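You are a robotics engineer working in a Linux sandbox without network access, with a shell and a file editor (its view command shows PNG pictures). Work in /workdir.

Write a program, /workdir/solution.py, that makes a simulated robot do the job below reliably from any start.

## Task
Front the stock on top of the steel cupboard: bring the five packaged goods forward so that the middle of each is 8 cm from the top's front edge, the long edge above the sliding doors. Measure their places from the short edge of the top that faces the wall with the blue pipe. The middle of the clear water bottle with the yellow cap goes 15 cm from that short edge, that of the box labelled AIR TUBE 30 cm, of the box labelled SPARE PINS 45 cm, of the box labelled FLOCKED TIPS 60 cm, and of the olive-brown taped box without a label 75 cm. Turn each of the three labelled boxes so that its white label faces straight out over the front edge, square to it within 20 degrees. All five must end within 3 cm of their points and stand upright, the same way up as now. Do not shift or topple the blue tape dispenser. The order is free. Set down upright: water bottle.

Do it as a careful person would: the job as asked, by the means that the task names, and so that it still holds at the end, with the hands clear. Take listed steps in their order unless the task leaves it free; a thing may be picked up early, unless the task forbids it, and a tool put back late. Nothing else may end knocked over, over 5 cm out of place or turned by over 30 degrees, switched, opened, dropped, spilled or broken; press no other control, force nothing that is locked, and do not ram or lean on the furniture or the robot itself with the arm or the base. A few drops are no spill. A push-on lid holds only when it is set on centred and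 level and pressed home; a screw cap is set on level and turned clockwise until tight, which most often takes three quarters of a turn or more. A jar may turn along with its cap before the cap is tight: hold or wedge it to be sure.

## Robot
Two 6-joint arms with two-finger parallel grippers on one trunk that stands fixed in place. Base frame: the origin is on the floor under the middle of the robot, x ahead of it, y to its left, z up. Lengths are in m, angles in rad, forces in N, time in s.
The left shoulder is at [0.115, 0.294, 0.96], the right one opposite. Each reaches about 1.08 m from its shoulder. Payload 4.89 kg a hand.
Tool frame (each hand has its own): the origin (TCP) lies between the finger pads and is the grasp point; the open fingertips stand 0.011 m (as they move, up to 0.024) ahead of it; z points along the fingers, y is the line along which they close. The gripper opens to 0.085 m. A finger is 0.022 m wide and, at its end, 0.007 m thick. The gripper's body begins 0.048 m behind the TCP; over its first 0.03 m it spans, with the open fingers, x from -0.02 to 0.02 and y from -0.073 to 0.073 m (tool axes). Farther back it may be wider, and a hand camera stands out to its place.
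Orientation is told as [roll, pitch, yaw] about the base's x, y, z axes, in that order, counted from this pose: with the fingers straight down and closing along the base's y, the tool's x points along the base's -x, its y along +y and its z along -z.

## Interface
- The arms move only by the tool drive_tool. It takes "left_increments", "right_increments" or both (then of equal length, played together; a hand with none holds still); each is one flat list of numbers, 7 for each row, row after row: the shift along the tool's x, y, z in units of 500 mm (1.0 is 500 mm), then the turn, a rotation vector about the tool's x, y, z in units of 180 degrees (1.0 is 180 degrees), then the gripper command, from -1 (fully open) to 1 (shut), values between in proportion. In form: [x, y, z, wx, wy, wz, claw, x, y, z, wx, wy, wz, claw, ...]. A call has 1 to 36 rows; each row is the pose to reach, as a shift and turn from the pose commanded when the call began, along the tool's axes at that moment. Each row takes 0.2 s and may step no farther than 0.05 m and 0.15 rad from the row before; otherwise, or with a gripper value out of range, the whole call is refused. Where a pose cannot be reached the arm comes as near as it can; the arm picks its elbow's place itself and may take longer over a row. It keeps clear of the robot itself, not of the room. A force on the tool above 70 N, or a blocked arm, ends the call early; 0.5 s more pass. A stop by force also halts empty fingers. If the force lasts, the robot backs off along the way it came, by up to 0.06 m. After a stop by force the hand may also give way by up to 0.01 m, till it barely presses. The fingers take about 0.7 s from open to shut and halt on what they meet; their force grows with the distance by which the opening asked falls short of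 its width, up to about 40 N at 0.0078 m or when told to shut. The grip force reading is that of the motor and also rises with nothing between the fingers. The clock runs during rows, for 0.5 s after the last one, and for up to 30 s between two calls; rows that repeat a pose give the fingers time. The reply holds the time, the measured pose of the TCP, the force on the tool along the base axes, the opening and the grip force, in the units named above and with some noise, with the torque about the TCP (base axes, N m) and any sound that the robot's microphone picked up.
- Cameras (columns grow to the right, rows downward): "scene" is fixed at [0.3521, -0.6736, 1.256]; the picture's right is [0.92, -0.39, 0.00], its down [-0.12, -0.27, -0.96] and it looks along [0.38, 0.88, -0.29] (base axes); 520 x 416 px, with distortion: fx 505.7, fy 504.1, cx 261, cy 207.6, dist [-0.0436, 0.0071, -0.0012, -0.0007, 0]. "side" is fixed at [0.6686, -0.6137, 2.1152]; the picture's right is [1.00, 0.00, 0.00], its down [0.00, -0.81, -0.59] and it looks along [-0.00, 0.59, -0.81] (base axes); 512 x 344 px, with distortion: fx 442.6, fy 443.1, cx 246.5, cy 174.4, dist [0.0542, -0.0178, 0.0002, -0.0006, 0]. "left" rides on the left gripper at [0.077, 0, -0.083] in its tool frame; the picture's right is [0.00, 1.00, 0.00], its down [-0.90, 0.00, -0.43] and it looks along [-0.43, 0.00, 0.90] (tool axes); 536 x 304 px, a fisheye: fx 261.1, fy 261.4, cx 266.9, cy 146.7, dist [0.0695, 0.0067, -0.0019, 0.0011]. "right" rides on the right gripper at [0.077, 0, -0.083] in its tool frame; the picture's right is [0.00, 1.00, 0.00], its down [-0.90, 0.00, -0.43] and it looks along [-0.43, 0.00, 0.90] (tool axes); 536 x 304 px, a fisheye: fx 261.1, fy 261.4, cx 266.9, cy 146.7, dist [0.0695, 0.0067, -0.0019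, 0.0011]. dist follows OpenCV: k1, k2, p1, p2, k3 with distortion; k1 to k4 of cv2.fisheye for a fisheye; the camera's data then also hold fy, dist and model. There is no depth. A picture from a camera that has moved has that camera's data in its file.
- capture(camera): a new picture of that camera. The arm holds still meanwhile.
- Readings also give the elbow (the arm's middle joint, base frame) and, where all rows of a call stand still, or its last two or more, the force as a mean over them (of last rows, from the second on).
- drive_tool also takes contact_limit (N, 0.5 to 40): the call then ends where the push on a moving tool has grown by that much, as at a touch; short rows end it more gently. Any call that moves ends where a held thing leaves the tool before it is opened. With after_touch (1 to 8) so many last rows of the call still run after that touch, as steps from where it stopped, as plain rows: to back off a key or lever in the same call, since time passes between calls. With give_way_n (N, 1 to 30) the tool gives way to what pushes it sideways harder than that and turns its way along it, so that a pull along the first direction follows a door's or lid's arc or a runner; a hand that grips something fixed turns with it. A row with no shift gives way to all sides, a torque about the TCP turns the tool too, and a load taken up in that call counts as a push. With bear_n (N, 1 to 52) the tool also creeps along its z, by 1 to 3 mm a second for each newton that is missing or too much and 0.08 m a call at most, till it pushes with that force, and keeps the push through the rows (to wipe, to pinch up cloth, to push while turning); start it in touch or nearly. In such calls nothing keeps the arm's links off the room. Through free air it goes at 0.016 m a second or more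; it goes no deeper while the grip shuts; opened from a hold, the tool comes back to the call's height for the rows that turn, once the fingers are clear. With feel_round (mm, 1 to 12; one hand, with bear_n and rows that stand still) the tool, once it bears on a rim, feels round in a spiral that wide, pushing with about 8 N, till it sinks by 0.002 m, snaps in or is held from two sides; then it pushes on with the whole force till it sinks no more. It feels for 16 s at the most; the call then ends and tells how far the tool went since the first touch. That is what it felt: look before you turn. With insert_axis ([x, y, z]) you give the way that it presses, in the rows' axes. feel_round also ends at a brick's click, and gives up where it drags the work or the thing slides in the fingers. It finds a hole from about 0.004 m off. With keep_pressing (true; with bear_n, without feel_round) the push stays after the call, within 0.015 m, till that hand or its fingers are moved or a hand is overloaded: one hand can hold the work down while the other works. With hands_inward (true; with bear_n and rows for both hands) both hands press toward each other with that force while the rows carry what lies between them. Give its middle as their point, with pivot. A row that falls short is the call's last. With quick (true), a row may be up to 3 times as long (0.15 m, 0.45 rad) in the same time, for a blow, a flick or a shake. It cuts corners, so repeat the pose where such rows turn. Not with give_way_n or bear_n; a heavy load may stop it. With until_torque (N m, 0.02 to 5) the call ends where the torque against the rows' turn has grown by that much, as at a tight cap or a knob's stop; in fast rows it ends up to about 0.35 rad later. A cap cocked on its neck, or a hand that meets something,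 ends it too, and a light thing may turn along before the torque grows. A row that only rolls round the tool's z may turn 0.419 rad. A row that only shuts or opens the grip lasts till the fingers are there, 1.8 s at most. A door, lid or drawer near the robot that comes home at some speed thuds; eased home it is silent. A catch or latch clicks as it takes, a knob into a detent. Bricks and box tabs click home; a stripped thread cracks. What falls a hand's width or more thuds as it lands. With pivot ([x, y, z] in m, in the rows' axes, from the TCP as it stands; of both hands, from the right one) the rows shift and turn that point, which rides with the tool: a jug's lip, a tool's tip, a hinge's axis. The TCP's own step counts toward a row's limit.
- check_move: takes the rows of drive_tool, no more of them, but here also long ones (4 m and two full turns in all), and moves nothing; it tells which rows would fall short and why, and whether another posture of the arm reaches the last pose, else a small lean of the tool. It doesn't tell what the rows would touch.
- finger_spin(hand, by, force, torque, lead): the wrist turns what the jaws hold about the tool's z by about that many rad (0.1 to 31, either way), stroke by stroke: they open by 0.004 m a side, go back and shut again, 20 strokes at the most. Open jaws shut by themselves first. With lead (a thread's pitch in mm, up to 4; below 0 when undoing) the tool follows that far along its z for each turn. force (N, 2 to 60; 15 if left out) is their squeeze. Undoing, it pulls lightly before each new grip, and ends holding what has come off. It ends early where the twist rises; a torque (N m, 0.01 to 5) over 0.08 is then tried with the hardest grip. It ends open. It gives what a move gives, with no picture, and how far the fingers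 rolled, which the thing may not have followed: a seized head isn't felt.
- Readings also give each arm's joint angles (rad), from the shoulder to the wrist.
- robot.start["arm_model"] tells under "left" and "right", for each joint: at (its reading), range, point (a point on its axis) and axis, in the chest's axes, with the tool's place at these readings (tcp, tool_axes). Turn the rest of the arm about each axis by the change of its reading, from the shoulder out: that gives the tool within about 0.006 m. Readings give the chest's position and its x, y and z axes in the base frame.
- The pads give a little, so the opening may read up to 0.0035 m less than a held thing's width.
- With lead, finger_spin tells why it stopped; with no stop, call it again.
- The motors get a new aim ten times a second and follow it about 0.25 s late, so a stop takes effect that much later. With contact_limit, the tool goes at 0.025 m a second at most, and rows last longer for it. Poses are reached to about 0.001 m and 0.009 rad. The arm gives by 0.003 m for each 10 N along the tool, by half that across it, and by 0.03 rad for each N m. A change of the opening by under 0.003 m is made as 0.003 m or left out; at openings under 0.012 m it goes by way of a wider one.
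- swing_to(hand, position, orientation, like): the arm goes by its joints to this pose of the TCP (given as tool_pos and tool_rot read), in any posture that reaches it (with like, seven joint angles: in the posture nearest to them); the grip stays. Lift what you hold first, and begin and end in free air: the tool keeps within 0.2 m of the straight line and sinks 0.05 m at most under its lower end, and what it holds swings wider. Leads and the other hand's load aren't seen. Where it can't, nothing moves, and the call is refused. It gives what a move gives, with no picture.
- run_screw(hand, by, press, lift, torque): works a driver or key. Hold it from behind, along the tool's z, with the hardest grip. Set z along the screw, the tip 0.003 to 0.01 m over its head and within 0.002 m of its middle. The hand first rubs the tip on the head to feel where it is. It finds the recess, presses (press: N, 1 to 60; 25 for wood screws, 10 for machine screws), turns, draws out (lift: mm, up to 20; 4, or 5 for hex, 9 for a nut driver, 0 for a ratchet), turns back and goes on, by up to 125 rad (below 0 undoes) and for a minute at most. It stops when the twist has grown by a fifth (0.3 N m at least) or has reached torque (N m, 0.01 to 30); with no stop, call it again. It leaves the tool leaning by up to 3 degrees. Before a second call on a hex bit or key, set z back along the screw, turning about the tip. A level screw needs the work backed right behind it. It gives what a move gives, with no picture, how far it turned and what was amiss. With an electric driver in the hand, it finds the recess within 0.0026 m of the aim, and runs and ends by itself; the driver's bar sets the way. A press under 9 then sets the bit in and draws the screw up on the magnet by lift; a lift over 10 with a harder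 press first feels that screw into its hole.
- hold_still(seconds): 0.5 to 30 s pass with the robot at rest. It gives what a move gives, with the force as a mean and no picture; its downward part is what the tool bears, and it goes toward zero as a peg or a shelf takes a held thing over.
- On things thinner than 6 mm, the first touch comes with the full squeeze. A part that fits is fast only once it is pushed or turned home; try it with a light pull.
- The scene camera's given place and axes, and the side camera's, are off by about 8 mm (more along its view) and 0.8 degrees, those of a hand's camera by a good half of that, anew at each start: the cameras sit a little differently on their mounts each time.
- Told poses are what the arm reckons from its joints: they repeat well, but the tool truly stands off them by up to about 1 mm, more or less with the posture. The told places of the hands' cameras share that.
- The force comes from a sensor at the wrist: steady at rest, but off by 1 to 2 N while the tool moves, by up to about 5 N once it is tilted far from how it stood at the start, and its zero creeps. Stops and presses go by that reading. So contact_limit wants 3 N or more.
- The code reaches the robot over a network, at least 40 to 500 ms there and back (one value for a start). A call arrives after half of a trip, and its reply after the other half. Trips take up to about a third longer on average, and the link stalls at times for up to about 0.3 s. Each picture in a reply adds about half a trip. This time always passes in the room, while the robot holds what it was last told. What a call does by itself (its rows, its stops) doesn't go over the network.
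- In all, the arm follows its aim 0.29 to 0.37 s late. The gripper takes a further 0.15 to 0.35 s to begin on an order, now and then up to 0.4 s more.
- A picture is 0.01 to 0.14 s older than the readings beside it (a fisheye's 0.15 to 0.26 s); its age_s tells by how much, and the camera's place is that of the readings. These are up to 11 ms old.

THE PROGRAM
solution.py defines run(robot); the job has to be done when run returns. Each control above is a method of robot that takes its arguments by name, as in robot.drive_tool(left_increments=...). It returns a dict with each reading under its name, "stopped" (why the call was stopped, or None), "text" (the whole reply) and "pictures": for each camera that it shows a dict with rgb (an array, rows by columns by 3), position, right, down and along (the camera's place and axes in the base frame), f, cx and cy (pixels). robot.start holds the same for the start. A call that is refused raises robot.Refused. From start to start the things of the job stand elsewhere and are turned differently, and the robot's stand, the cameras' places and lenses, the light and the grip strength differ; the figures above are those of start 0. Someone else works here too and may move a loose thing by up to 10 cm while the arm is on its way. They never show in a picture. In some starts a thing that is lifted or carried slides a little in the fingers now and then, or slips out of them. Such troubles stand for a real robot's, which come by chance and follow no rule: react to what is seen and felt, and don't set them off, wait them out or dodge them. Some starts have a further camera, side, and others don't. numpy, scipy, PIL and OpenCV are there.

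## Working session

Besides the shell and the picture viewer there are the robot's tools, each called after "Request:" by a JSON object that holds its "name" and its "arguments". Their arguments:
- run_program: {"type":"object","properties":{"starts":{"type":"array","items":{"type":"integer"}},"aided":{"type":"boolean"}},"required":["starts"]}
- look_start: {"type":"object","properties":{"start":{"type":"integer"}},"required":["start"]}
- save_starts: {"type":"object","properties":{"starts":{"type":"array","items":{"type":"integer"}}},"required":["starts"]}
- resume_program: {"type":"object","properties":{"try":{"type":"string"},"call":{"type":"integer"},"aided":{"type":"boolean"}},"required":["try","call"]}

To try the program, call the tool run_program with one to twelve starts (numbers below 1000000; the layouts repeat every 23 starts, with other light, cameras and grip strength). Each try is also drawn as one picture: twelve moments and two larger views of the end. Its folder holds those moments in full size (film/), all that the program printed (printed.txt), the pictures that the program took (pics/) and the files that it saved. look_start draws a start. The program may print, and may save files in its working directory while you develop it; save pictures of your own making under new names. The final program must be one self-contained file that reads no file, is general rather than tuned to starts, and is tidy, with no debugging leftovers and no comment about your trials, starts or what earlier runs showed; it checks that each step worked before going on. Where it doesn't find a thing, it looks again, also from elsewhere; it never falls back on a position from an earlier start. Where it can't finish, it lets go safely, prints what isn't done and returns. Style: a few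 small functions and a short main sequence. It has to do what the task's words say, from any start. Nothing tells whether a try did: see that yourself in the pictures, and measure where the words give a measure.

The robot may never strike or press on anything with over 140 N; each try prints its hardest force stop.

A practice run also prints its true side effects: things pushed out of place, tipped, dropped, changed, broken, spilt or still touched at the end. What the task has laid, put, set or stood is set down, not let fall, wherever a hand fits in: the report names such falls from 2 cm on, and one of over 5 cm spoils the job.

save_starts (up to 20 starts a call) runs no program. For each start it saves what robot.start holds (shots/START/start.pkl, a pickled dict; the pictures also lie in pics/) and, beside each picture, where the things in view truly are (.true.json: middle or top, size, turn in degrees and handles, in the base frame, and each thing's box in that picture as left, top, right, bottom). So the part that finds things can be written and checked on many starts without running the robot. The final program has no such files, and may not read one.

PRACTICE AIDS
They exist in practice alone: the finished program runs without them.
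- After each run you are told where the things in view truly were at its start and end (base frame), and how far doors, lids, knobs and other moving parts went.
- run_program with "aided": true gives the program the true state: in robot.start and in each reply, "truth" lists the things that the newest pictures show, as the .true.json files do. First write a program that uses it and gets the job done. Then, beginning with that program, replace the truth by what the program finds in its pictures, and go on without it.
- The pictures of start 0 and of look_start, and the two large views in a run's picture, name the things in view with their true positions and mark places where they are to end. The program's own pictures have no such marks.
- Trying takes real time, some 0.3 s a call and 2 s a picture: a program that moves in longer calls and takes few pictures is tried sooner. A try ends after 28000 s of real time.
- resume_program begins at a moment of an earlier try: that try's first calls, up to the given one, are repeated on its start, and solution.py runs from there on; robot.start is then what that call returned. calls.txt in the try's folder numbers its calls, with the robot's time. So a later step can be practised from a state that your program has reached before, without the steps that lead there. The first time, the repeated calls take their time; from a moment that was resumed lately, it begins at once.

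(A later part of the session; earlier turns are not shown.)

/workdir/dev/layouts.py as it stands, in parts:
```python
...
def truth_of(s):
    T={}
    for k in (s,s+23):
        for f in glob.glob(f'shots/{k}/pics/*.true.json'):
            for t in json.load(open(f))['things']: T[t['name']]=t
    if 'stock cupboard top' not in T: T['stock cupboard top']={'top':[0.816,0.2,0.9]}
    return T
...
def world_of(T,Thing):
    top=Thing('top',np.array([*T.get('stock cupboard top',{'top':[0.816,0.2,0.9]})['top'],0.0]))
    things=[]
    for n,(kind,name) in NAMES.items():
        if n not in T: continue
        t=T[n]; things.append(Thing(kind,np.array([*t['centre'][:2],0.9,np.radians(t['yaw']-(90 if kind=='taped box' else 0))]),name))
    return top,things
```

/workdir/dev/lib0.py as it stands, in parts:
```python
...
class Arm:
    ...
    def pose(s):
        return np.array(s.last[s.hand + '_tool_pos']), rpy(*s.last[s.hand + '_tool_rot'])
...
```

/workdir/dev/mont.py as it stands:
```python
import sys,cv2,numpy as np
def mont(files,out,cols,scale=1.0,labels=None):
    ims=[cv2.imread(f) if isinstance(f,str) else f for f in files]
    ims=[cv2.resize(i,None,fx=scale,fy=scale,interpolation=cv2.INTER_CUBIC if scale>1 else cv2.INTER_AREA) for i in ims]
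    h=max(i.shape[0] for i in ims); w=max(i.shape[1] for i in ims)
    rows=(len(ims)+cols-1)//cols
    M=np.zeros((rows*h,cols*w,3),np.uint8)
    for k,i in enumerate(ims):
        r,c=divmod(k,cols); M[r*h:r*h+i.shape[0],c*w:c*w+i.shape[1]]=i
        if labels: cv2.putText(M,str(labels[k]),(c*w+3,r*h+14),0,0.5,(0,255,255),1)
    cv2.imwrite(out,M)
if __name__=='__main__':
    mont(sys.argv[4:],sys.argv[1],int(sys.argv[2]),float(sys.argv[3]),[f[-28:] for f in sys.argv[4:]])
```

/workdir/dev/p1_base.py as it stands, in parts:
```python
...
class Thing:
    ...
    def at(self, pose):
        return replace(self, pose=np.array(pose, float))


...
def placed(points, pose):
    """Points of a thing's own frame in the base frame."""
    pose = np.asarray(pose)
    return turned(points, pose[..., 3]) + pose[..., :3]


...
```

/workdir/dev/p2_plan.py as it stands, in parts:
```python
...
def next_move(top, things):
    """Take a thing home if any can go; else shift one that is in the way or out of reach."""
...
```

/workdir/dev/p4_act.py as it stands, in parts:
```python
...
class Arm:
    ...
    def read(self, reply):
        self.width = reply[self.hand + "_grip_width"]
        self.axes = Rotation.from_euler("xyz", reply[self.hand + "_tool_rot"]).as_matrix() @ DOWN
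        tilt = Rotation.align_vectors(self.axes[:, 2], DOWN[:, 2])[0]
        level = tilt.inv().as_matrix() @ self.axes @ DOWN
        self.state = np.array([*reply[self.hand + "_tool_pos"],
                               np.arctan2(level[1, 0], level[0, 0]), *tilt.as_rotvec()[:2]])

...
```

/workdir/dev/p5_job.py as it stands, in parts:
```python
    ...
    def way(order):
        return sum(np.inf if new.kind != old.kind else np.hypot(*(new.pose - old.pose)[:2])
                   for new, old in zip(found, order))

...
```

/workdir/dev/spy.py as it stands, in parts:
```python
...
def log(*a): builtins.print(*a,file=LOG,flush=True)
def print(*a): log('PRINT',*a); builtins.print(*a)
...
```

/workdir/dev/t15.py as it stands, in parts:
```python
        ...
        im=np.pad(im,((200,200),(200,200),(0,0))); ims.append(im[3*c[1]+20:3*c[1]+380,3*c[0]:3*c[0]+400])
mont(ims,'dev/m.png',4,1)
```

```bash
cd /workdir; ls runs | tail -14; ls runs/011_start17; for s in 13 17 19; do echo == $s; grep -v "glance\|^  top" runs/011_start$s/log.txt | cut -c1-190 | tail -42; done
```

```text
010_start6
010_start8
011_start10
011_start11
011_start12
011_start13
011_start14
011_start15
011_start16
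011_start17
011_start18
011_start19
011_start20
011_start9
calls.txt
film
film.png
log.txt
pics
printed.txt
shots.pkl
solution.py
== 13
PRINT Looking again: the AIR TUBE has moved.
SURVEY #68 2 pics water b 0.3,-1.1,0 | tape di -10.7,-5.2,-4 | taped b -0.5,-1.6,0 | SPARE P -0.7,-1.7,1 | FLOCKED -0.5,-1.8,-0 | AIR TUB -0.3,-2.4,-1 read True
MOVE #68 left FLOCKED TIPS 0.085 [ 0.751 -0.009  0.936  1.041  0.     0.   ] [[0.76, 0.006, 0.92, -2.1], [0.622, 0.05, 0.92, -1.571]] cpu 7
   #76 130.7 l 1 claw 0.0608 [0.7505, -0.0086, 0.9365] w 0.0643 10.4 F [0.2, 0.4, 0.2]  
   #77 132.2 l 4 claw 0.0608 [0.7506, -0.0082, 0.9561] w 0.0643 9.7 F [-0.5, -0.2, -1.9]  
   truth: box of flocked tips [0.761, 0.008, 0.93] -120.0 -> [0.761, 0.009, 0.95] -120.0 tilt 1
   #78 134.6 l 9 claw 0.0608 [0.6226, 0.032, 0.9551] w 0.0643 10.4 F [-0.5, 0.3, 0.0]  
   truth: box of flocked tips [0.761, 0.009, 0.95] -120.0 -> [0.624, 0.058, 0.93] -90.0 tilt 0
   #79 135.7 l 12 claw 0.0608 [0.6226, 0.0321, 0.955] w 0.0643 10.5 F [-0.3, 0.3, 0.8] stopped in row 3 (left hand): the force on the tool changed by as much as was asked; the commanded pose
SURVEY #85 2 pics water b 0.4,-0.8,0 | tape di -10.7,-5.2,-4 | taped b -0.5,-2.0,-0 | SPARE P -0.9,-2.0,0 | FLOCKED -0.6,-2.2,1 | AIR TUB -0.1,-2.2,0 read True
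MOVE #85 left AIR TUBE 0.085 [0.893 0.329 0.936 0.963 0.    0.   ] [[0.893, 0.329, 0.92, -2.178], [0.622, 0.35, 0.92, -1.571]] cpu 8
   #93 159.6 l 1 claw 0.0608 [0.8929, 0.3293, 0.9363] w 0.0643 10.5 F [-0.1, 0.2, 0.2]  
   #94 161.0 l 4 claw 0.0608 [0.8929, 0.3294, 0.9553] w 0.0643 9.8 F [-0.2, 0.0, -1.7]  
   truth: box of air tube [0.893, 0.331, 0.93] -125.0 -> [0.894, 0.331, 0.949] -125.0 tilt 0
   #95 164.7 l 15 claw 0.0608 [0.6221, 0.3504, 0.9568] w 0.0643 9.7 F [0.3, -0.5, 2.9]  
   truth: box of air tube [0.894, 0.331, 0.949] -125.0 -> [0.623, 0.351, 0.93] -91.0 tilt 0
   #96 165.8 l 13 claw 0.0608 [0.6219, 0.3507, 0.9563] w 0.0643 9.5 F [-0.4, -0.3, -0.2] stopped in row 3 (left hand): the force on the tool changed by as much as was asked; the commanded po
SURVEY #106 4 pics water b -0.0,-1.2,0 | tape di -10.7,-5.2,-4 | taped b 0.1,-1.8,0 | AIR TUB -0.2,-1.8,1 | FLOCKED -1.6,-0.8,0 | SPARE P -0.7,-1.9,0 read True
MOVE #106 left taped box 0.0 [ 0.955  0.198  0.976  0.256  0.139 -0.532] [[0.948, 0.199, 0.9, -1.566], [0.872, 0.23, 0.9, -1.566]] cpu 11
   #107 186.5 l 1 claw 0.0000 [0.6833, 0.5598, 1.2694] w 0.0 21.7 F [-0.6, 0.3, -0.3]  
   #108 190.4 l 16 claw 0.0000 [0.905, 0.1843, 1.063] w 0.0 22.0 F [-1.0, 0.6, -0.2]  
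   #110 192.0 l 4 claw 0.0000 [0.9286, 0.1932, 1.0189] w 0.0 21.8 F [-0.9, 0.4, 0.4]  
   #112 193.2 l 2 claw 0.0000 [0.9297, 0.1919, 1.0187] w 0.0 21.6 F [-0.6, 0.9, 0.6]  
   #113 194.4 l 3 claw 0.0000 [0.9544, 0.1989, 0.9913] w 0.0 21.5 F [-0.4, 0.6, 0.1]  
   #114 196.9 l 12 claw 0.0000 [0.9542, 0.199, 0.9759] w 0.0 22.0 F [-0.6, 0.6, 1.8] stopped in row 10 (left hand): the force on the tool changed by as much as was asked; the commanded pose 
   #115 200.4 l 14 claw 0.0000 [0.8787, 0.2282, 0.9753] w 0.0 17.2 F [1.2, -1.3, 7.5]  
   truth: small taped box [0.948, 0.201, 0.925] 0.0 -> [0.876, 0.229, 0.925] -2.0 tilt 0
   #116 202.2 l 6 claw 0.0000 [0.8273, 0.2167, 1.0585] w 0.0 22.3 F [-0.5, 0.8, -0.2]  
   #117 205.2 l 12 claw 0.0000 [0.519, 0.2397, 1.3196] w 0.0 22.1 F [-1.1, 0.3, -0.2]  
SURVEY #121 2 pics water b 0.1,-1.1,0 | tape di -10.7,-5.2,-4 | taped b 0.1,-2.5,-1 | AIR TUB -0.3,-1.9,1 | SPARE P -0.0,-1.7,1 | FLOCKED -0.6,-2.0,1 read True
MOVE #121 left taped box 0.085 [0.874 0.227 0.926 1.523 0.    0.   ] [[0.874, 0.227, 0.92, -1.618], [0.777, 0.17, 0.92, -1.571], [0.707, -0.075, 0.92, -1.571], [0.622, -0.1, 0.92, -1.571]] c
   #129 223.3 l 1 claw 0.0708 [0.8734, 0.2285, 0.9262] w 0.0741 9.4 F [0.2, 0.3, 0.6]  
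   #130 224.7 l 4 claw 0.0708 [0.8733, 0.2285, 0.946] w 0.0741 9.8 F [-0.4, 0.0, -1.8]  
   truth: small taped box [0.874, 0.23, 0.925] -2.0 -> [0.874, 0.23, 0.945] -2.0 tilt 1
   #131 228.2 l 14 claw 0.0708 [0.7388, 0.0374, 0.9468] w 0.0745 10.3 F [1.0, 1.8, 2.3]  
   truth: small taped box [0.874, 0.23, 0.945] -2.0 -> [0.74, 0.046, 0.925] 0.0 tilt 0
   #132 231.5 l 13 claw 0.0708 [0.6206, -0.0997, 0.9468] w 0.0745 10.7 F [0.4, 0.6, 4.0]  
   truth: small taped box [0.74, 0.046, 0.925] 0.0 -> [0.622, -0.091, 0.925] 0.0 tilt 0
   #133 232.6 l 13 claw 0.0708 [0.62, -0.0999, 0.9466] w 0.0745 10.3 F [-0.2, 1.0, 0.9] stopped in row 3 (left hand): the force on the tool changed by as much as was asked; the commanded pos
SURVEY #145 5 pics water b 0.5,-1.0,0 | tape di -10.7,-5.2,-4 | taped b -0.3,-1.1,1 | AIR TUB 0.4,-1.7,1 | FLOCKED -1.2,-0.6,-1 | SPARE P 0.1,-1.9,0 read True
PRINT Done: all five goods are fronted.
real 452.6790680885315 calls 146 pics 49
== 17
SURVEY #42 2 pics water b -0.5,-0.4,0 | tape di 3.1,-4.9,1 | taped b -0.4,-1.4,1 | AIR TUB -1.3,-0.5,0 | FLOCKED -0.9,-0.9,-0 | SPARE P -1.2,-1.4,0 read True
MOVE #42 left FLOCKED TIPS 0.085 [ 0.637 -0.108  0.936  1.046  0.     0.   ] [[0.637, -0.108, 0.92, -2.096], [0.62, 0.0, 0.92, -1.571]] cpu 5
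   #50 113.3 l 1 claw 0.0608 [0.6368, -0.1067, 0.936] w 0.064 16.4 F [-0.1, -0.7, 0.8]  
   #51 115.1 l 4 claw 0.0608 [0.6366, -0.1073, 0.9562] w 0.064 16.7 F [0.2, -0.9, -1.5]  
   truth: box of flocked tips [0.637, -0.106, 0.93] -120.0 -> [0.636, -0.107, 0.951] -120.0 tilt 1
   #52 117.7 l 8 claw 0.0608 [0.6202, -0.0004, 0.9558] w 0.064 16.3 F [0.5, -0.7, -0.6]  
   truth: box of flocked tips [0.636, -0.107, 0.951] -120.0 -> [0.62, 0.0, 0.95] -90.0 tilt 0
   #53 120.9 l 13 claw 0.0608 [0.6204, -0.0005, 0.9357] w 0.064 16.5 F [0.4, 0.1, 0.3] stopped in row 11 (left hand): the force on the tool changed by as much as was asked; the commanded pos
   truth: box of flocked tips [0.62, 0.0, 0.95] -90.0 -> [0.62, 0.0, 0.93] -90.0 tilt 0
SURVEY #59 2 pics water b -0.7,-0.5,0 | tape di 3.1,-4.9,1 | taped b -0.5,-1.7,1 | FLOCKED -0.3,-2.0,1 | AIR TUB -1.2,-0.6,-0 | SPARE P -1.0,-1.8,0 read True
MOVE #59 left taped box 0.085 [ 0.785  0.048  0.926  1.583  0.    -0.   ] [[0.785, 0.048, 0.92, -1.559], [0.74, -0.125, 0.92, -1.571], [0.67, -0.16, 0.92, -1.571], [0.62, -0.15, 0.92, -1.571
   #67 151.0 l 1 claw 0.0708 [0.7836, 0.0492, 0.9259] w 0.0736 16.6 F [-0.4, -0.6, 1.3]  
   #68 152.8 l 4 claw 0.0708 [0.7828, 0.0497, 0.9458] w 0.0736 16.5 F [0.0, -0.7, -0.8]  
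   truth: small taped box [0.784, 0.05, 0.925] 0.0 -> [0.783, 0.05, 0.945] 0.0 tilt 0
   #69 157.7 l 19 claw 0.0708 [0.621, -0.1503, 0.9455] w 0.0736 16.8 F [-0.4, -0.6, 0.4]  
   truth: small taped box [0.783, 0.05, 0.945] 0.0 -> [0.621, -0.133, 0.925] 0.0 tilt 0
   #70 159.2 l 12 claw 0.0708 [0.6211, -0.1503, 0.9455] w 0.0736 16.3 F [-0.1, -0.7, 0.4] stopped in row 3 (left hand): the force on the tool changed by as much as was asked; the commanded p
SURVEY #76 2 pics water b -0.8,-0.6,0 | tape di 3.1,-4.9,1 | taped b -0.5,-0.7,1 | FLOCKED -1.0,-2.5,-1 | AIR TUB -1.6,-0.6,0 | SPARE P -1.0,-1.6,1 read True
MOVE #76 left AIR TUBE 0.085 [ 0.923  0.383  0.939  0.96   0.205 -0.143] [[0.933, 0.397, 0.92, -2.181], [0.915, 0.4, 0.92, -2.181], [0.81, 0.33, 0.92, -1.571], [0.62, 0.3, 0.92, -1.571]] cpu
   #84 189.1 l 1 claw 0.0608 [0.9241, 0.3821, 0.9389] w 0.064 16.9 F [-0.2, -1.1, 1.0]  
   #85 190.9 l 4 claw 0.0608 [0.9239, 0.3828, 0.9583] w 0.064 17.4 F [-0.2, -0.9, -1.8]  
   truth: box of air tube [0.935, 0.398, 0.93] -125.0 -> [0.935, 0.399, 0.949] -125.0 tilt 0
   #86 196.4 l 22 claw 0.0608 [0.62, 0.2813, 0.9599] w 0.064 17.1 F [0.7, -0.7, -1.7]  
   truth: box of air tube [0.935, 0.399, 0.949] -125.0 -> [0.62, 0.301, 0.951] -90.0 tilt 1
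   #87 199.6 l 13 claw 0.0608 [0.6205, 0.2816, 0.9392] w 0.064 17.4 F [-0.1, -0.5, -0.3] stopped in row 11 (left hand): the force on the tool changed by as much as was asked; the commanded p
   truth: box of air tube [0.62, 0.301, 0.951] -90.0 -> [0.621, 0.301, 0.93] -90.0 tilt 0
SURVEY #93 2 pics water b -0.7,-0.4,0 | tape di 3.1,-4.9,1 | taped b -0.6,-0.8,1 | AIR TUB -1.7,-1.2,1 | FLOCKED -1.2,-2.4,-1 | SPARE P -1.3,-1.5,0 read True
MOVE #93 left SPARE PINS 0.085 [ 0.924  0.196  0.939 -0.955 -0.204 -0.144] [[0.935, 0.181, 0.92, -0.955], [0.915, 0.19, 0.92, -0.955], [0.775, 0.12, 0.92, -1.571], [0.62, 0.15, 0.92, -1.571]
   truth: box of spare pins [0.936, 0.183, 0.93] -55.0 -> [0.866, 0.188, 0.93] -54.0 tilt 0
PRINT Looking again: the SPARE PINS has moved.
SURVEY #102 2 pics water b -0.7,-0.4,0 | tape di 3.1,-4.9,1 | taped b -0.4,-0.9,1 | AIR TUB -1.4,-1.3,1 | FLOCKED -0.8,-2.5,-1 | SPARE P -1.0,-1.1,0 read True
MOVE #102 left SPARE PINS 0.085 [ 0.865  0.187  0.936 -0.936 -0.     0.   ] [[0.865, 0.187, 0.92, -0.936], [0.62, 0.15, 0.92, -1.571]] cpu 11
   #110 246.3 l 1 claw 0.0608 [0.8655, 0.186, 0.9364] w 0.064 16.8 F [-0.2, -0.9, 3.1]  
   #111 248.2 l 4 claw 0.0608 [0.8659, 0.1869, 0.9551] w 0.064 16.8 F [0.3, -1.1, -1.7]  
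   truth: box of spare pins [0.865, 0.187, 0.93] -54.0 -> [0.865, 0.188, 0.949] -54.0 tilt 0
   #112 252.2 l 14 claw 0.0608 [0.6196, 0.1514, 0.9557] w 0.064 17.1 F [0.5, 0.1, -1.2]  
   truth: box of spare pins [0.865, 0.188, 0.949] -54.0 -> [0.62, 0.153, 0.949] -90.0 tilt 0
   #113 255.2 l 13 claw 0.0608 [0.62, 0.1514, 0.9365] w 0.064 16.2 F [0.6, -0.3, 0.7] stopped in row 10 (left hand): the force on the tool changed by as much as was asked; the commanded pose
   truth: box of spare pins [0.62, 0.153, 0.949] -90.0 -> [0.62, 0.153, 0.93] -90.0 tilt 0
SURVEY #119 2 pics water b -0.4,-0.6,0 | tape di 3.1,-4.9,1 | taped b -0.4,-1.1,1 | AIR TUB -1.5,-1.4,1 | SPARE P 0.1,-2.2,0 | FLOCKED -0.7,-2.4,-1 read True
PRINT Done: all five goods are fronted.
real 475.96785497665405 calls 120 pics 40
== 19
   truth: box of flocked tips [0.623, 0.098, 0.949] -89.0 -> [0.623, 0.098, 0.93] -89.0 tilt 0
SURVEY #60 2 pics water b 5.2,10.7,0 | tape di 5.3,-3.0,-1 | taped b 2.8,-0.2,0 | FLOCKED -0.3,0.3,0 | SPARE P 0.0,0.7,0 | AIR TUB 2.4,1.5,-1 read True
MOVE #60 left water bottle 0.085 [ 0.805  0.682  1.104 -0.262 -0.078 -0.29 ] [[0.805, 0.682, 0.92, 0.01], [0.619, 0.549, 0.92, 0.01]] cpu 6
   #69 141.9 l 1 claw 0.0240 [0.8024, 0.6709, 1.1038] w 0.0309 26.8 F [-0.1, 0.5, 0.8]  
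   #70 143.6 l 4 claw 0.0240 [0.803, 0.6712, 1.1239] w 0.0309 27.4 F [-0.1, 0.5, -3.7]  
   truth: water bottle [0.8, 0.671, 1.006] -86.0 -> [0.801, 0.672, 1.027] -85.0 tilt 1
   #71 148.4 l 20 claw 0.0240 [0.6182, 0.5496, 1.1239] w 0.0309 27.2 F [0.5, -0.1, -3.5]  
   truth: water bottle [0.801, 0.672, 1.027] -85.0 -> [0.616, 0.55, 1.026] -86.0 tilt 0
   #72 151.4 l 13 claw 0.0240 [0.6184, 0.5491, 1.1042] w 0.0309 27.3 F [0.3, -0.2, -1.5] stopped in row 12 (left hand): the force on the tool changed by as much as was asked; the commanded p
   truth: water bottle [0.616, 0.55, 1.026] -86.0 -> [0.616, 0.55, 1.007] -86.0 tilt 0
SURVEY #78 2 pics water b 0.4,2.1,0 | tape di 5.3,-3.0,-1 | taped b 2.6,-1.2,-0 | SPARE P -0.2,-0.6,1 | FLOCKED 1.3,-1.1,0 | AIR TUB 1.1,1.6,0 read True
MOVE #78 left AIR TUBE 0.085 [0.905 0.419 0.936 0.963 0.    0.   ] [[0.905, 0.419, 0.92, -2.179], [0.62, 0.399, 0.92, -1.561]] cpu 7
   #86 175.9 l 1 claw 0.0608 [0.9054, 0.4178, 0.9361] w 0.0639 15.1 F [-0.4, 0.0, 1.0]  
   #87 177.6 l 4 claw 0.0608 [0.9052, 0.4177, 0.9556] w 0.0639 14.6 F [0.5, 0.0, -1.7]  
   truth: box of air tube [0.905, 0.416, 0.93] -125.0 -> [0.905, 0.416, 0.949] -125.0 tilt 0
   #88 181.6 l 16 claw 0.0608 [0.6192, 0.3978, 0.9564] w 0.0639 14.6 F [0.0, -0.2, -0.5]  
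   truth: box of air tube [0.905, 0.416, 0.949] -125.0 -> [0.619, 0.397, 0.95] -89.0 tilt 0
   #89 184.6 l 13 claw 0.0608 [0.6196, 0.3981, 0.9361] w 0.0639 14.8 F [0.1, -0.1, 0.8] stopped in row 11 (left hand): the force on the tool changed by as much as was asked; the commanded po
   truth: box of air tube [0.619, 0.397, 0.95] -89.0 -> [0.62, 0.397, 0.93] -89.0 tilt 0
SURVEY #95 2 pics water b 0.2,2.4,0 | tape di 5.3,-3.0,-1 | taped b 2.7,-0.6,0 | SPARE P -0.2,-0.3,0 | AIR TUB -0.8,0.9,-0 | FLOCKED 1.1,-0.7,0 read True
MOVE #95 left taped box 0.0 [ 0.942  0.114  0.976 -0.337 -0.099 -0.283] [[0.929, 0.115, 0.9, -1.568], [0.843, 0.131, 0.9, -1.568]] cpu 9
   #96 198.3 l 1 claw 0.0000 [0.6099, 0.4199, 1.2891] w 0.0 15.2 F [-0.1, 0.1, 0.2]  
   #97 201.7 l 13 claw 0.0000 [0.9121, 0.1222, 1.0697] w 0.0 15.3 F [-0.3, -0.5, 0.6]  
   #99 203.8 l 4 claw 0.0000 [0.9258, 0.1209, 1.0241] w 0.0 15.2 F [0.1, 0.3, 0.9]  
   #101 205.4 l 2 claw 0.0000 [0.9263, 0.1204, 1.0243] w 0.0 15.6 F [0.2, 0.4, 0.9]  
   #102 206.8 l 3 claw 0.0000 [0.9393, 0.1164, 0.9908] w 0.0 15.4 F [-0.8, 0.1, 0.7]  
   #103 209.3 l 11 claw 0.0000 [0.9402, 0.1161, 0.9757] w 0.0 15.0 F [0.4, 0.4, 2.2] stopped in row 9 (left hand): the force on the tool changed by as much as was asked; the commanded pose n
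   #104 213.0 l 14 claw 0.0000 [0.8568, 0.1294, 0.9754] w 0.0 17.9 F [3.0, 0.5, 6.9]  
   truth: small taped box [0.926, 0.116, 0.925] 0.0 -> [0.848, 0.128, 0.925] 0.0 tilt 0
   #105 215.0 l 6 claw 0.0000 [0.8275, 0.139, 1.0686] w 0.0 15.6 F [0.3, -0.2, -0.4]  
   #106 218.3 l 12 claw 0.0000 [0.5213, 0.2405, 1.321] w 0.0 15.1 F [0.6, 0.3, -0.1]  
SURVEY #110 2 pics water b 0.5,2.2,0 | tape di 5.3,-3.0,-1 | taped b 2.9,-1.4,-0 | SPARE P -0.2,-0.3,1 | AIR TUB -0.7,0.6,0 | FLOCKED 1.5,-1.0,0 read True
MOVE #110 left taped box 0.085 [0.85  0.128 0.926 1.569 0.    0.   ] [[0.85, 0.128, 0.92, -1.573], [0.71, -0.06, 0.92, -1.561], [0.625, -0.051, 0.92, -1.561]] cpu 10
   #118 238.8 l 1 claw 0.0708 [0.8485, 0.1297, 0.926] w 0.0741 11.9 F [0.3, -0.3, 0.6]  
   #119 240.4 l 4 claw 0.0708 [0.8489, 0.13, 0.9452] w 0.0741 11.9 F [0.1, -0.4, -0.9]  
   truth: small taped box [0.848, 0.129, 0.925] 0.0 -> [0.849, 0.129, 0.944] 0.0 tilt 0
   #120 245.1 l 19 claw 0.0708 [0.6238, -0.051, 0.9478] w 0.0741 14.1 F [1.3, 0.1, 3.6]  
   truth: small taped box [0.849, 0.129, 0.944] 0.0 -> [0.624, -0.04, 0.925] 0.0 tilt 0
   #121 246.4 l 13 claw 0.0708 [0.6232, -0.0513, 0.9474] w 0.0741 13.2 F [0.2, -0.3, 1.3] stopped in row 3 (left hand): the force on the tool changed by as much as was asked; the commanded p
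SURVEY #127 2 pics water b 0.3,2.4,0 | tape di 5.3,-3.0,-1 | taped b 1.9,-0.3,0 | SPARE P -0.0,-0.1,0 | AIR TUB -0.6,1.0,-0 | FLOCKED 1.0,-1.2,0 read True
PRINT Done: all five goods are fronted.
real 476.5270676612854 calls 128 pics 40
```

```bash
cd /workdir; grep -c "" runs/011_start*/log.txt; grep -h "SURVEY" runs/011_start*/log.txt | awk '{print $3}' | sort -n | uniq -c; grep -H "tilt [3-9]\|tilt [1-9][0-9]" runs/011_start*/log.txt | cut -c1-200; grep -H "sound\|heard" runs/011*/log.txt | cut -c1-300 | head
```

```text
runs/011_start10/log.txt:70
runs/011_start11/log.txt:78
runs/011_start12/log.txt:82
runs/011_start13/log.txt:81
runs/011_start14/log.txt:80
runs/011_start15/log.txt:64
runs/011_start16/log.txt:65
runs/011_start17/log.txt:68
runs/011_start18/log.txt:79
runs/011_start19/log.txt:77
runs/011_start20/log.txt:69
runs/011_start9/log.txt:78
     38 2
     18 3
      9 4
      3 5
      2 6
      1 7
     12 11
```

```bash
cd /workdir; cat > dev/slips.py <<'E'
import re,glob,sys
for f in sorted(glob.glob('runs/%s/log.txt'%sys.argv[1])):
    L=open(f).read().split('\n'); out=[]; cur=None
    for i,l in enumerate(L):
        if l.startswith('MOVE'):
            m=re.match(r'MOVE #\d+ (\w+) (.*?) (0\.085|0\.0) ',l); cur=[m.group(2)[:5],m.group(3),[],0,'']; out.append(cur)
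        m=re.match(r'\s+#\d+ ([\d.]+) \w (\d+) claw (0\.0[2-7]\d+) \[.*?, .*?, (.*?)\] w (\S+) (\S+)',l)
        if m and cur:
            cur[3]=float(m.group(6))
            t=re.search(r'-> \[.*?, .*?, (.*?)\].*tilt (\d+)',L[i+1])
            if t and int(m.group(2))>1: cur[2].append((round(1000*(float(m.group(4))-float(t.group(1)))),int(t.group(2))))
    print(f[5:-8],' | '.join('%s %.0fN %s'%(c[0],c[3],','.join('%d'%(a-c[2][0][0])+('t%d'%t if t>2 else '') for a,t in c[2][1:])) for c in out if c[1]=='0.085' and c[2]))
E
python dev/slips.py '0[01][0189]*'
```

```text
008_start0 
008_start1 
008_start21 
008_start22 
008_start4 
008_start7 
009_start1 water 20N 0,-1 | SPARE 10N 0,0 | AIR T 9N 1,0
009_start2 
009_start21 water 26N -1,0 | FLOCK 12N 1,0 | AIR T 14N 20 | FLOCK 12N 1,0 | taped 12N 0,0,0
009_start3 SPARE 19N 0,1 | AIR T 18N 0,0 | water 44N 1,0
009_start5 
009_start6 
010_start1 water 19N 0,0 | SPARE 9N 0,-1 | AIR T 10N 0,0 | taped 9N 0,0 | FLOCK 10N -1,-1
010_start2 water 30N 0,0 | FLOCK 12N 0,0 | SPARE 13N 0,0 | AIR T 13N 0,0 | taped 13N 1,0
010_start3 SPARE 20N 12,12 | AIR T 16N 0,-1 | water 44N 1,1 | taped 16N 0,0,0 | FLOCK 16N 0,0
010_start5 FLOCK 15N 1,0 | SPARE 15N 0,0 | water 32N 1,1 | AIR T 14N 0,0 | taped 12N 0,1,0
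010_start6 AIR T 15N 20 | water 26N 1,0 | SPARE 12N 21 | FLOCK 13N  | taped 11N 0,2
010_start8 water 15N 1,0 | FLOCK 7N 0,-1 | SPARE 8N 0,0 | AIR T 7N 0,0,0 | taped 6N 1,0
011_start10 water 39N 0,0 | FLOCK 16N 0,1 | AIR T 19N 21 | SPARE 17N 0,0 | taped 17N 1,1,0
011_start11 water 25N 0,0 | FLOCK 12N 0,0 | SPARE 13N -1,-1 | AIR T 13N 1,1 | taped 12N 0,-1
011_start12 FLOCK 12N 0,0 | AIR T 12N 0,0 | water 21N 0,0,-1 | SPARE 11N 0,0 | taped 10N 1,1,1
011_start13 water 20N -1,-1 | SPARE 11N 22 | FLOCK 10N 19 | AIR T 10N 21 | taped 10N 21,21
011_start14 SPARE 10N 0,-1 | FLOCK 10N 0,0 | AIR T 11N 0,0 | water 23N 0,-1,-1 | taped 10N 0,0
011_start15 water 17N -1,-1 | FLOCK 9N 0,-1 | taped 8N 1,1 | AIR T 9N 0,0 | SPARE 9N 0,0
011_start16 SPARE 9N 1,1 | FLOCK 8N 0,0 | water 18N 1,0,0 | taped 9N 20 | AIR T 8N 0,0
011_start17 water 39N -1,-1 | FLOCK 16N 1,1 | taped 16N 19 | AIR T 17N 0,0 | SPARE 16N 1,0
011_start18 SPARE 17N 20 | FLOCK 15N 0,0 | AIR T 16N 0,0 | water 37N 0,1,0 | taped 15N 0,0
011_start19 SPARE 14N 0,-1 | FLOCK 13N 0,0 | water 27N 1,0 | AIR T 15N -1,-1 | taped 13N 22
011_start20 FLOCK 12N 0,0 | water 23N 0,0 | SPARE 13N 0,0 | taped 12N -1,0 | AIR T 12N 0,0
011_start9 FLOCK 19N 0,0 | water 42N -1,-1 | AIR T 18N 0,1 | SPARE 18N -1,-1 | taped 17N -1,0
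```

```bash
cd /workdir; cat dev/t_plan.py; cat dev/t_rand.py; cat dev/layouts.py
```

```text
import sys,time
sys.path.insert(0,'dev')
exec(open('dev/p1_base.py').read()+open('dev/p2_plan.py').read())
from layouts import *
def sim(top,things,verbose=True):
    log=[];t0=time.time()
    for k in range(14):
        if all(is_home(top,t) for t in things if t.name in PLACES): return True,log,time.time()-t0
        m=next_move(top,things)
        if m is None: return False,log,time.time()-t0
        sol=obstacles(top,things,m.thing)
        r=hold_room(m.hand,m.hold[None],sol,m.claw)[0]
        end=m.way[-1].copy(); end[2]=0.9
        r2=hold_room(m.hand,carried(m.hold,m.thing,end),sol,m.claw)[0]
        sv=tool_state([0.55,0.2,1.24],0,0.25)
        try: free_way(m.hand,sv,backed(m.hold,STAND_OFF),obstacles(top,things),m.claw); f=''
        except Trouble: f='!NOWAY'
        m.thing.pose=end
        try: free_way(m.hand,backed(carried(m.hold,m.thing,end)[0],0),sv,obstacles(top,things),m.claw) if 0 else None
        except Trouble: f+='!NOBACK'
        log.append('%s:%s%s%s%s%s t%.1f r%d/%d c%.1f'%(m.thing.name[:3],m.hand[0],'' if m.claw==OPEN else ' DRAG','' if is_home(top,m.thing) else ' aside',' HIGH' if m.way[:,2].max()>0.95 else '',f,np.linalg.norm(m.hold[4:]),r*1000,r2*1000,m.cost))
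    return False,log,time.time()-t0
if __name__=='__main__':
    for s in range(23):
        top,things=world_of(truth_of(s),Thing)
        ok,log,t=sim(top,things); print(s,ok,'%.0fs'%t,' | '.join(log),flush=True)
import sys
sys.path.insert(0,'dev')
exec(open('dev/t_plan.py').read().split("if __name__")[0])
def rand_world(seed,anyyaw=False):
    rng=np.random.default_rng(seed)
    top=Thing('top',np.array([rng.choice([0.766,0.816]),rng.choice([0.15,0.2,0.25]),0.9,0]))
    spec=[('water bottle','water bottle',(0.05,0.32),None),('labelled box','AIR TUBE',(0.07,0.45),-125),('labelled box','SPARE PINS',(0.25,0.56),-55),('labelled box','FLOCKED TIPS',(0.45,0.78),-120),('taped box','taped box',(0.3,0.72),-90),('tape dispenser','tape dispenser',(0.6,0.86),None)]
    things=[]
    for kind,name,(a,b),yaw in spec:
        for k in range(1000):
            if anyyaw and kind!='tape dispenser': a,b=0.06,0.84
            p=on_top(top,rng.uniform(0.06 if kind!='tape dispenser' else 0.22,0.425),rng.uniform(a,b),rng.uniform(-np.pi,np.pi) if yaw is None or anyyaw else np.radians(yaw))
            t=Thing(kind,p,name); sol=obstacles(top,things)
            if thing_room(t,p[None],sol[:1])[0]>0 and thing_room(t,p[None],sol[1:])[0]>0.012: break
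        things.append(t)
    return top,things
if __name__=='__main__':
    a,b,anyyaw=int(sys.argv[1]),int(sys.argv[2]),int(sys.argv[3]); n=0;hi=0;mv=0
    for s in range(a,b):
        top,things=rand_world(s,anyyaw); ok,log,t=sim(top,things); n+=ok; hi+=any('HIGH' in l for l in log); mv+=len(log)
        if not ok or any('!' in l for l in log) or len(log)>8: print(s,ok,'%.0fs'%t,' | '.join(log),[(t.name[:3],t.pose.round(3).tolist()) for t in things if t.name not in PLACES or not is_home(top,t)],top.pose[:2],flush=True)
    print(n,'of',b-a,'high',hi,'moves',mv/(b-a))
import json,glob,numpy as np
def truth_of(s):
    T={}
    for k in (s,s+23):
        for f in glob.glob(f'shots/{k}/pics/*.true.json'):
            for t in json.load(open(f))['things']: T[t['name']]=t
    if 'stock cupboard top' not in T: T['stock cupboard top']={'top':[0.816,0.2,0.9]}
    return T
NAMES={'water bottle':('water bottle','water bottle'),'box of air tube':('labelled box','AIR TUBE'),'box of spare pins':('labelled box','SPARE PINS'),'box of flocked tips':('labelled box','FLOCKED TIPS'),'small taped box':('taped box','taped box'),'tape dispenser':('tape dispenser','tape dispenser')}
def world_of(T,Thing):
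    top=Thing('top',np.array([*T.get('stock cupboard top',{'top':[0.816,0.2,0.9]})['top'],0.0]))
    things=[]
    for n,(kind,name) in NAMES.items():
        if n not in T: continue
        t=T[n]; things.append(Thing(kind,np.array([*t['centre'][:2],0.9,np.radians(t['yaw']-(90 if kind=='taped box' else 0))]),name))
    return top,things
```

```bash
cd /workdir; export OMP_NUM_THREADS=1 OPENBLAS_NUM_THREADS=1; cat > dev/t17.py <<'E'
import sys
sys.path.insert(0,'dev')
exec(open('dev/t_plan.py').read().split("if __name__")[0])
from mont import mont
def draw(top,things,m=None):
    S=800; im=np.full((460,780,3),255,np.uint8)
    def px(p): return (int(390-(p[1]-top.pose[1])*S),int(230-(p[0]-top.pose[0])*S))
    def poly(t,col,th=1):
        if t.kind=='water bottle': cv2.circle(im,px(t.pose),int(0.032*S),col,th); return
        c=placed(np.array([[1,1,0],[-1,1,0],[-1,-1,0],[1,-1,0]])*t.size/2,t.pose); cv2.polylines(im,[np.array([px(p) for p in c])],True,col,th)
    poly(top,(0,0,0))
    for t in things: poly(t,(255,0,0) if t.kind=='tape dispenser' else (0,100,200),2); cv2.putText(im,t.name[:3],px(t.pose),0,0.5,(0,0,0))
    if m:
        for p in m.way: poly(m.thing.at(p),(0,0,255) if p[2]>0.95 else (0,180,0))
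    return im
if __name__=='__main__':
    ims=[]
    for s in map(int,sys.argv[1:]):
        top,things=world_of(truth_of(s),Thing); ims.append(draw(top,things))
        for k in range(10):
            m=next_move(top,things)
            if m is None: break
            if m.way[:,2].max()>0.95: ims.append(draw(top,things,m))
            m.thing.pose=np.r_[m.way[-1][:2],0.9,m.way[-1][3]]
    mont(ims,'dev/m.png',2,1)
E
python dev/t17.py 0 7; python dev/t_plan.py
```

```text
0 True 6s SPA:l t0.0 r35/118 c0.5 | wat:l t0.3 r77/235 c0.9 | AIR:l t0.0 r32/46 c0.9 | tap:l t0.2 r37/24 c1.6 | FLO:r DRAG aside t0.6 r27/80 c2.5 | FLO:r HIGH t0.0 r51/56 c7.7
1 True 5s wat:l t0.0 r186/164 c0.5 | SPA:l t0.0 r78/84 c0.6 | AIR:l t0.0 r10/40 c1.0 | tap:l DRAG aside t0.6 r22/32 c1.7 | tap:l t0.0 r50/48 c0.9 | FLO:r DRAG aside t0.6 r18/57 c6.2 | FLO:l t0.0 r35/56 c0.8
2 True 3s wat:l t0.0 r99/221 c0.6 | FLO:l t0.0 r30/171 c0.7 | SPA:l t0.0 r41/70 c0.8 | AIR:l t0.0 r26/46 c1.0 | tap:l DRAG aside t0.3 r31/101 c1.3 | tap:l t0.0 r77/62 c1.0
3 True 3s SPA:l t0.0 r68/153 c0.6 | AIR:l t0.0 r36/46 c0.7 | wat:l t0.3 r94/138 c0.8 | FLO:l t0.0 r13/81 c1.0 | tap:l DRAG aside t0.6 r30/80 c1.4 | tap:l t0.0 r50/62 c1.3
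4 True 5s SPA:l t0.0 r38/40 c0.6 | FLO:r t0.2 r50/82 c0.9 | wat:l t0.6 r61/228 c1.1 | tap:l t0.0 r39/48 c1.3 | AIR:l DRAG aside t0.3 r19/29 c1.5 | AIR:l t0.0 r38/40 c0.9
5 True 3s FLO:r t0.0 r53/151 c0.6 | SPA:l t0.0 r41/70 c0.7 | wat:l t0.3 r149/235 c0.8 | AIR:l t0.0 r20/46 c1.1 | tap:l DRAG aside t0.6 r32/68 c1.5 | tap:l t0.0 r49/62 c1.2
6 True 2s AIR:l t0.0 r107/97 c0.6 | wat:l t0.3 r147/138 c0.8 | SPA:l t0.0 r72/46 c0.8 | FLO:r t0.2 r33/73 c1.0 | tap:l DRAG aside t0.6 r16/96 c1.6 | tap:l t0.0 r49/62 c1.0
7 True 4s wat:l t0.0 r119/214 c0.5 | FLO:l t0.0 r101/39 c0.5 | SPA:l t0.0 r41/70 c0.7 | AIR:l t0.0 r15/46 c0.9 | tap:l DRAG aside t0.6 r13/70 c1.9 | tap:l HIGH t0.2 r35/39 c6.7
8 True 4s wat:l t0.0 r61/227 c0.5 | FLO:l t0.2 r29/173 c0.8 | SPA:l t0.0 r18/70 c0.8 | AIR:l DRAG aside t0.3 r44/27 c1.4 | AIR:l t0.0 r36/46 c1.0 | tap:l DRAG aside t0.6 r24/47 c1.6 | tap:l t0.0 r58/62 c1.1
9 True 4s FLO:l t0.0 r133/198 c0.5 | wat:l t0.0 r47/263 c0.6 | AIR:l t0.0 r21/41 c1.0 | SPA:l t0.2 r6/25 c2.6 | tap:r DRAG aside t0.6 r21/45 c1.6 | tap:r t0.0 r54/62 c0.8
10 True 3s AIR:l t0.0 r67/92 c0.5 | SPA:l t0.0 r29/46 c0.6 | wat:l t0.3 r74/138 c0.8 | FLO:r t0.2 r36/73 c1.0 | tap:l t0.5 r8/23 c1.9
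11 True 4s wat:l t0.0 r152/230 c0.5 | FLO:l t0.0 r46/189 c0.7 | SPA:l t0.0 r48/70 c0.7 | AIR:l t0.0 r16/46 c1.1 | tap:l DRAG aside t0.6 r40/44 c1.5 | tap:l t0.0 r45/62 c0.8
12 True 3s FLO:l t0.0 r48/194 c0.7 | AIR:l t0.0 r72/152 c0.8 | wat:l t0.6 r39/137 c1.1 | SPA:l t0.2 r14/25 c1.3 | tap:l DRAG aside t0.3 r25/66 c1.3 | tap:l t0.0 r46/62 c1.2
13 True 3s wat:l t0.0 r183/208 c0.5 | FLO:l t0.0 r18/137 c0.7 | SPA:l t0.0 r42/70 c0.8 | AIR:l t0.0 r21/46 c0.9 | tap:l DRAG aside t0.6 r22/79 c1.5 | tap:l t0.0 r50/62 c1.3
14 True 3s SPA:l t0.0 r57/133 c0.5 | FLO:r t0.0 r72/70 c0.7 | AIR:l t0.0 r35/46 c0.8 | wat:l t0.6 r30/138 c1.2 | tap:l DRAG aside t0.6 r28/67 c1.5 | tap:l t0.0 r46/62 c1.0
15 True 3s wat:l t0.0 r166/234 c0.5 | FLO:l t0.0 r41/96 c0.7 | tap:l t0.2 r47/39 c0.9 | AIR:l t0.0 r17/48 c1.1 | SPA:l t0.2 r19/25 c1.3
16 True 3s SPA:l t0.0 r52/183 c0.7 | FLO:l t0.0 r33/70 c0.7 | wat:l t0.6 r25/234 c1.2 | tap:l t0.5 r17/17 c1.4 | AIR:l t0.2 r10/25 c1.6
17 True 3s wat:l t0.0 r247/283 c0.4 | FLO:l t0.0 r116/54 c0.6 | tap:l t0.0 r54/62 c0.9 | AIR:l t0.2 r10/46 c1.6 | SPA:l t0.2 r9/25 c1.7
18 True 2s SPA:l t0.0 r98/127 c0.5 | FLO:l t0.0 r34/70 c0.7 | AIR:l t0.0 r90/46 c0.8 | wat:l t0.3 r15/138 c1.1 | tap:r DRAG aside t0.6 r19/46 c1.7 | tap:l t0.0 r54/62 c1.0
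19 True 3s SPA:l t0.0 r67/196 c0.6 | FLO:r t0.0 r51/70 c0.7 | wat:l t0.3 r139/237 c0.8 | AIR:l t0.0 r22/46 c1.0 | tap:l DRAG aside t0.3 r23/100 c1.4 | tap:l t0.0 r53/62 c0.9
20 True 2s FLO:l t0.0 r122/126 c0.6 | wat:l t0.0 r68/263 c0.6 | SPA:l t0.0 r47/70 c0.7 | tap:l t0.5 r32/17 c1.3 | AIR:l t0.5 r15/27 c1.6
21 True 5s wat:l t0.0 r153/177 c0.5 | FLO:r t0.0 r129/86 c0.6 | AIR:l t0.0 r11/47 c0.9 | tap:l t0.0 r73/62 c1.1 | SPA:l DRAG aside t0.3 r5/39 c3.2 | SPA:l t0.0 r30/46 c0.9
22 True 4s FLO:l t0.0 r77/79 c0.5 | wat:l t0.0 r152/249 c0.5 | SPA:l t0.0 r44/70 c0.6 | AIR:l t0.2 r5/25 c2.3 | tap:l DRAG aside t0.8 r16/47 c2.7 | tap:l t0.0 r53/62 c0.9
```

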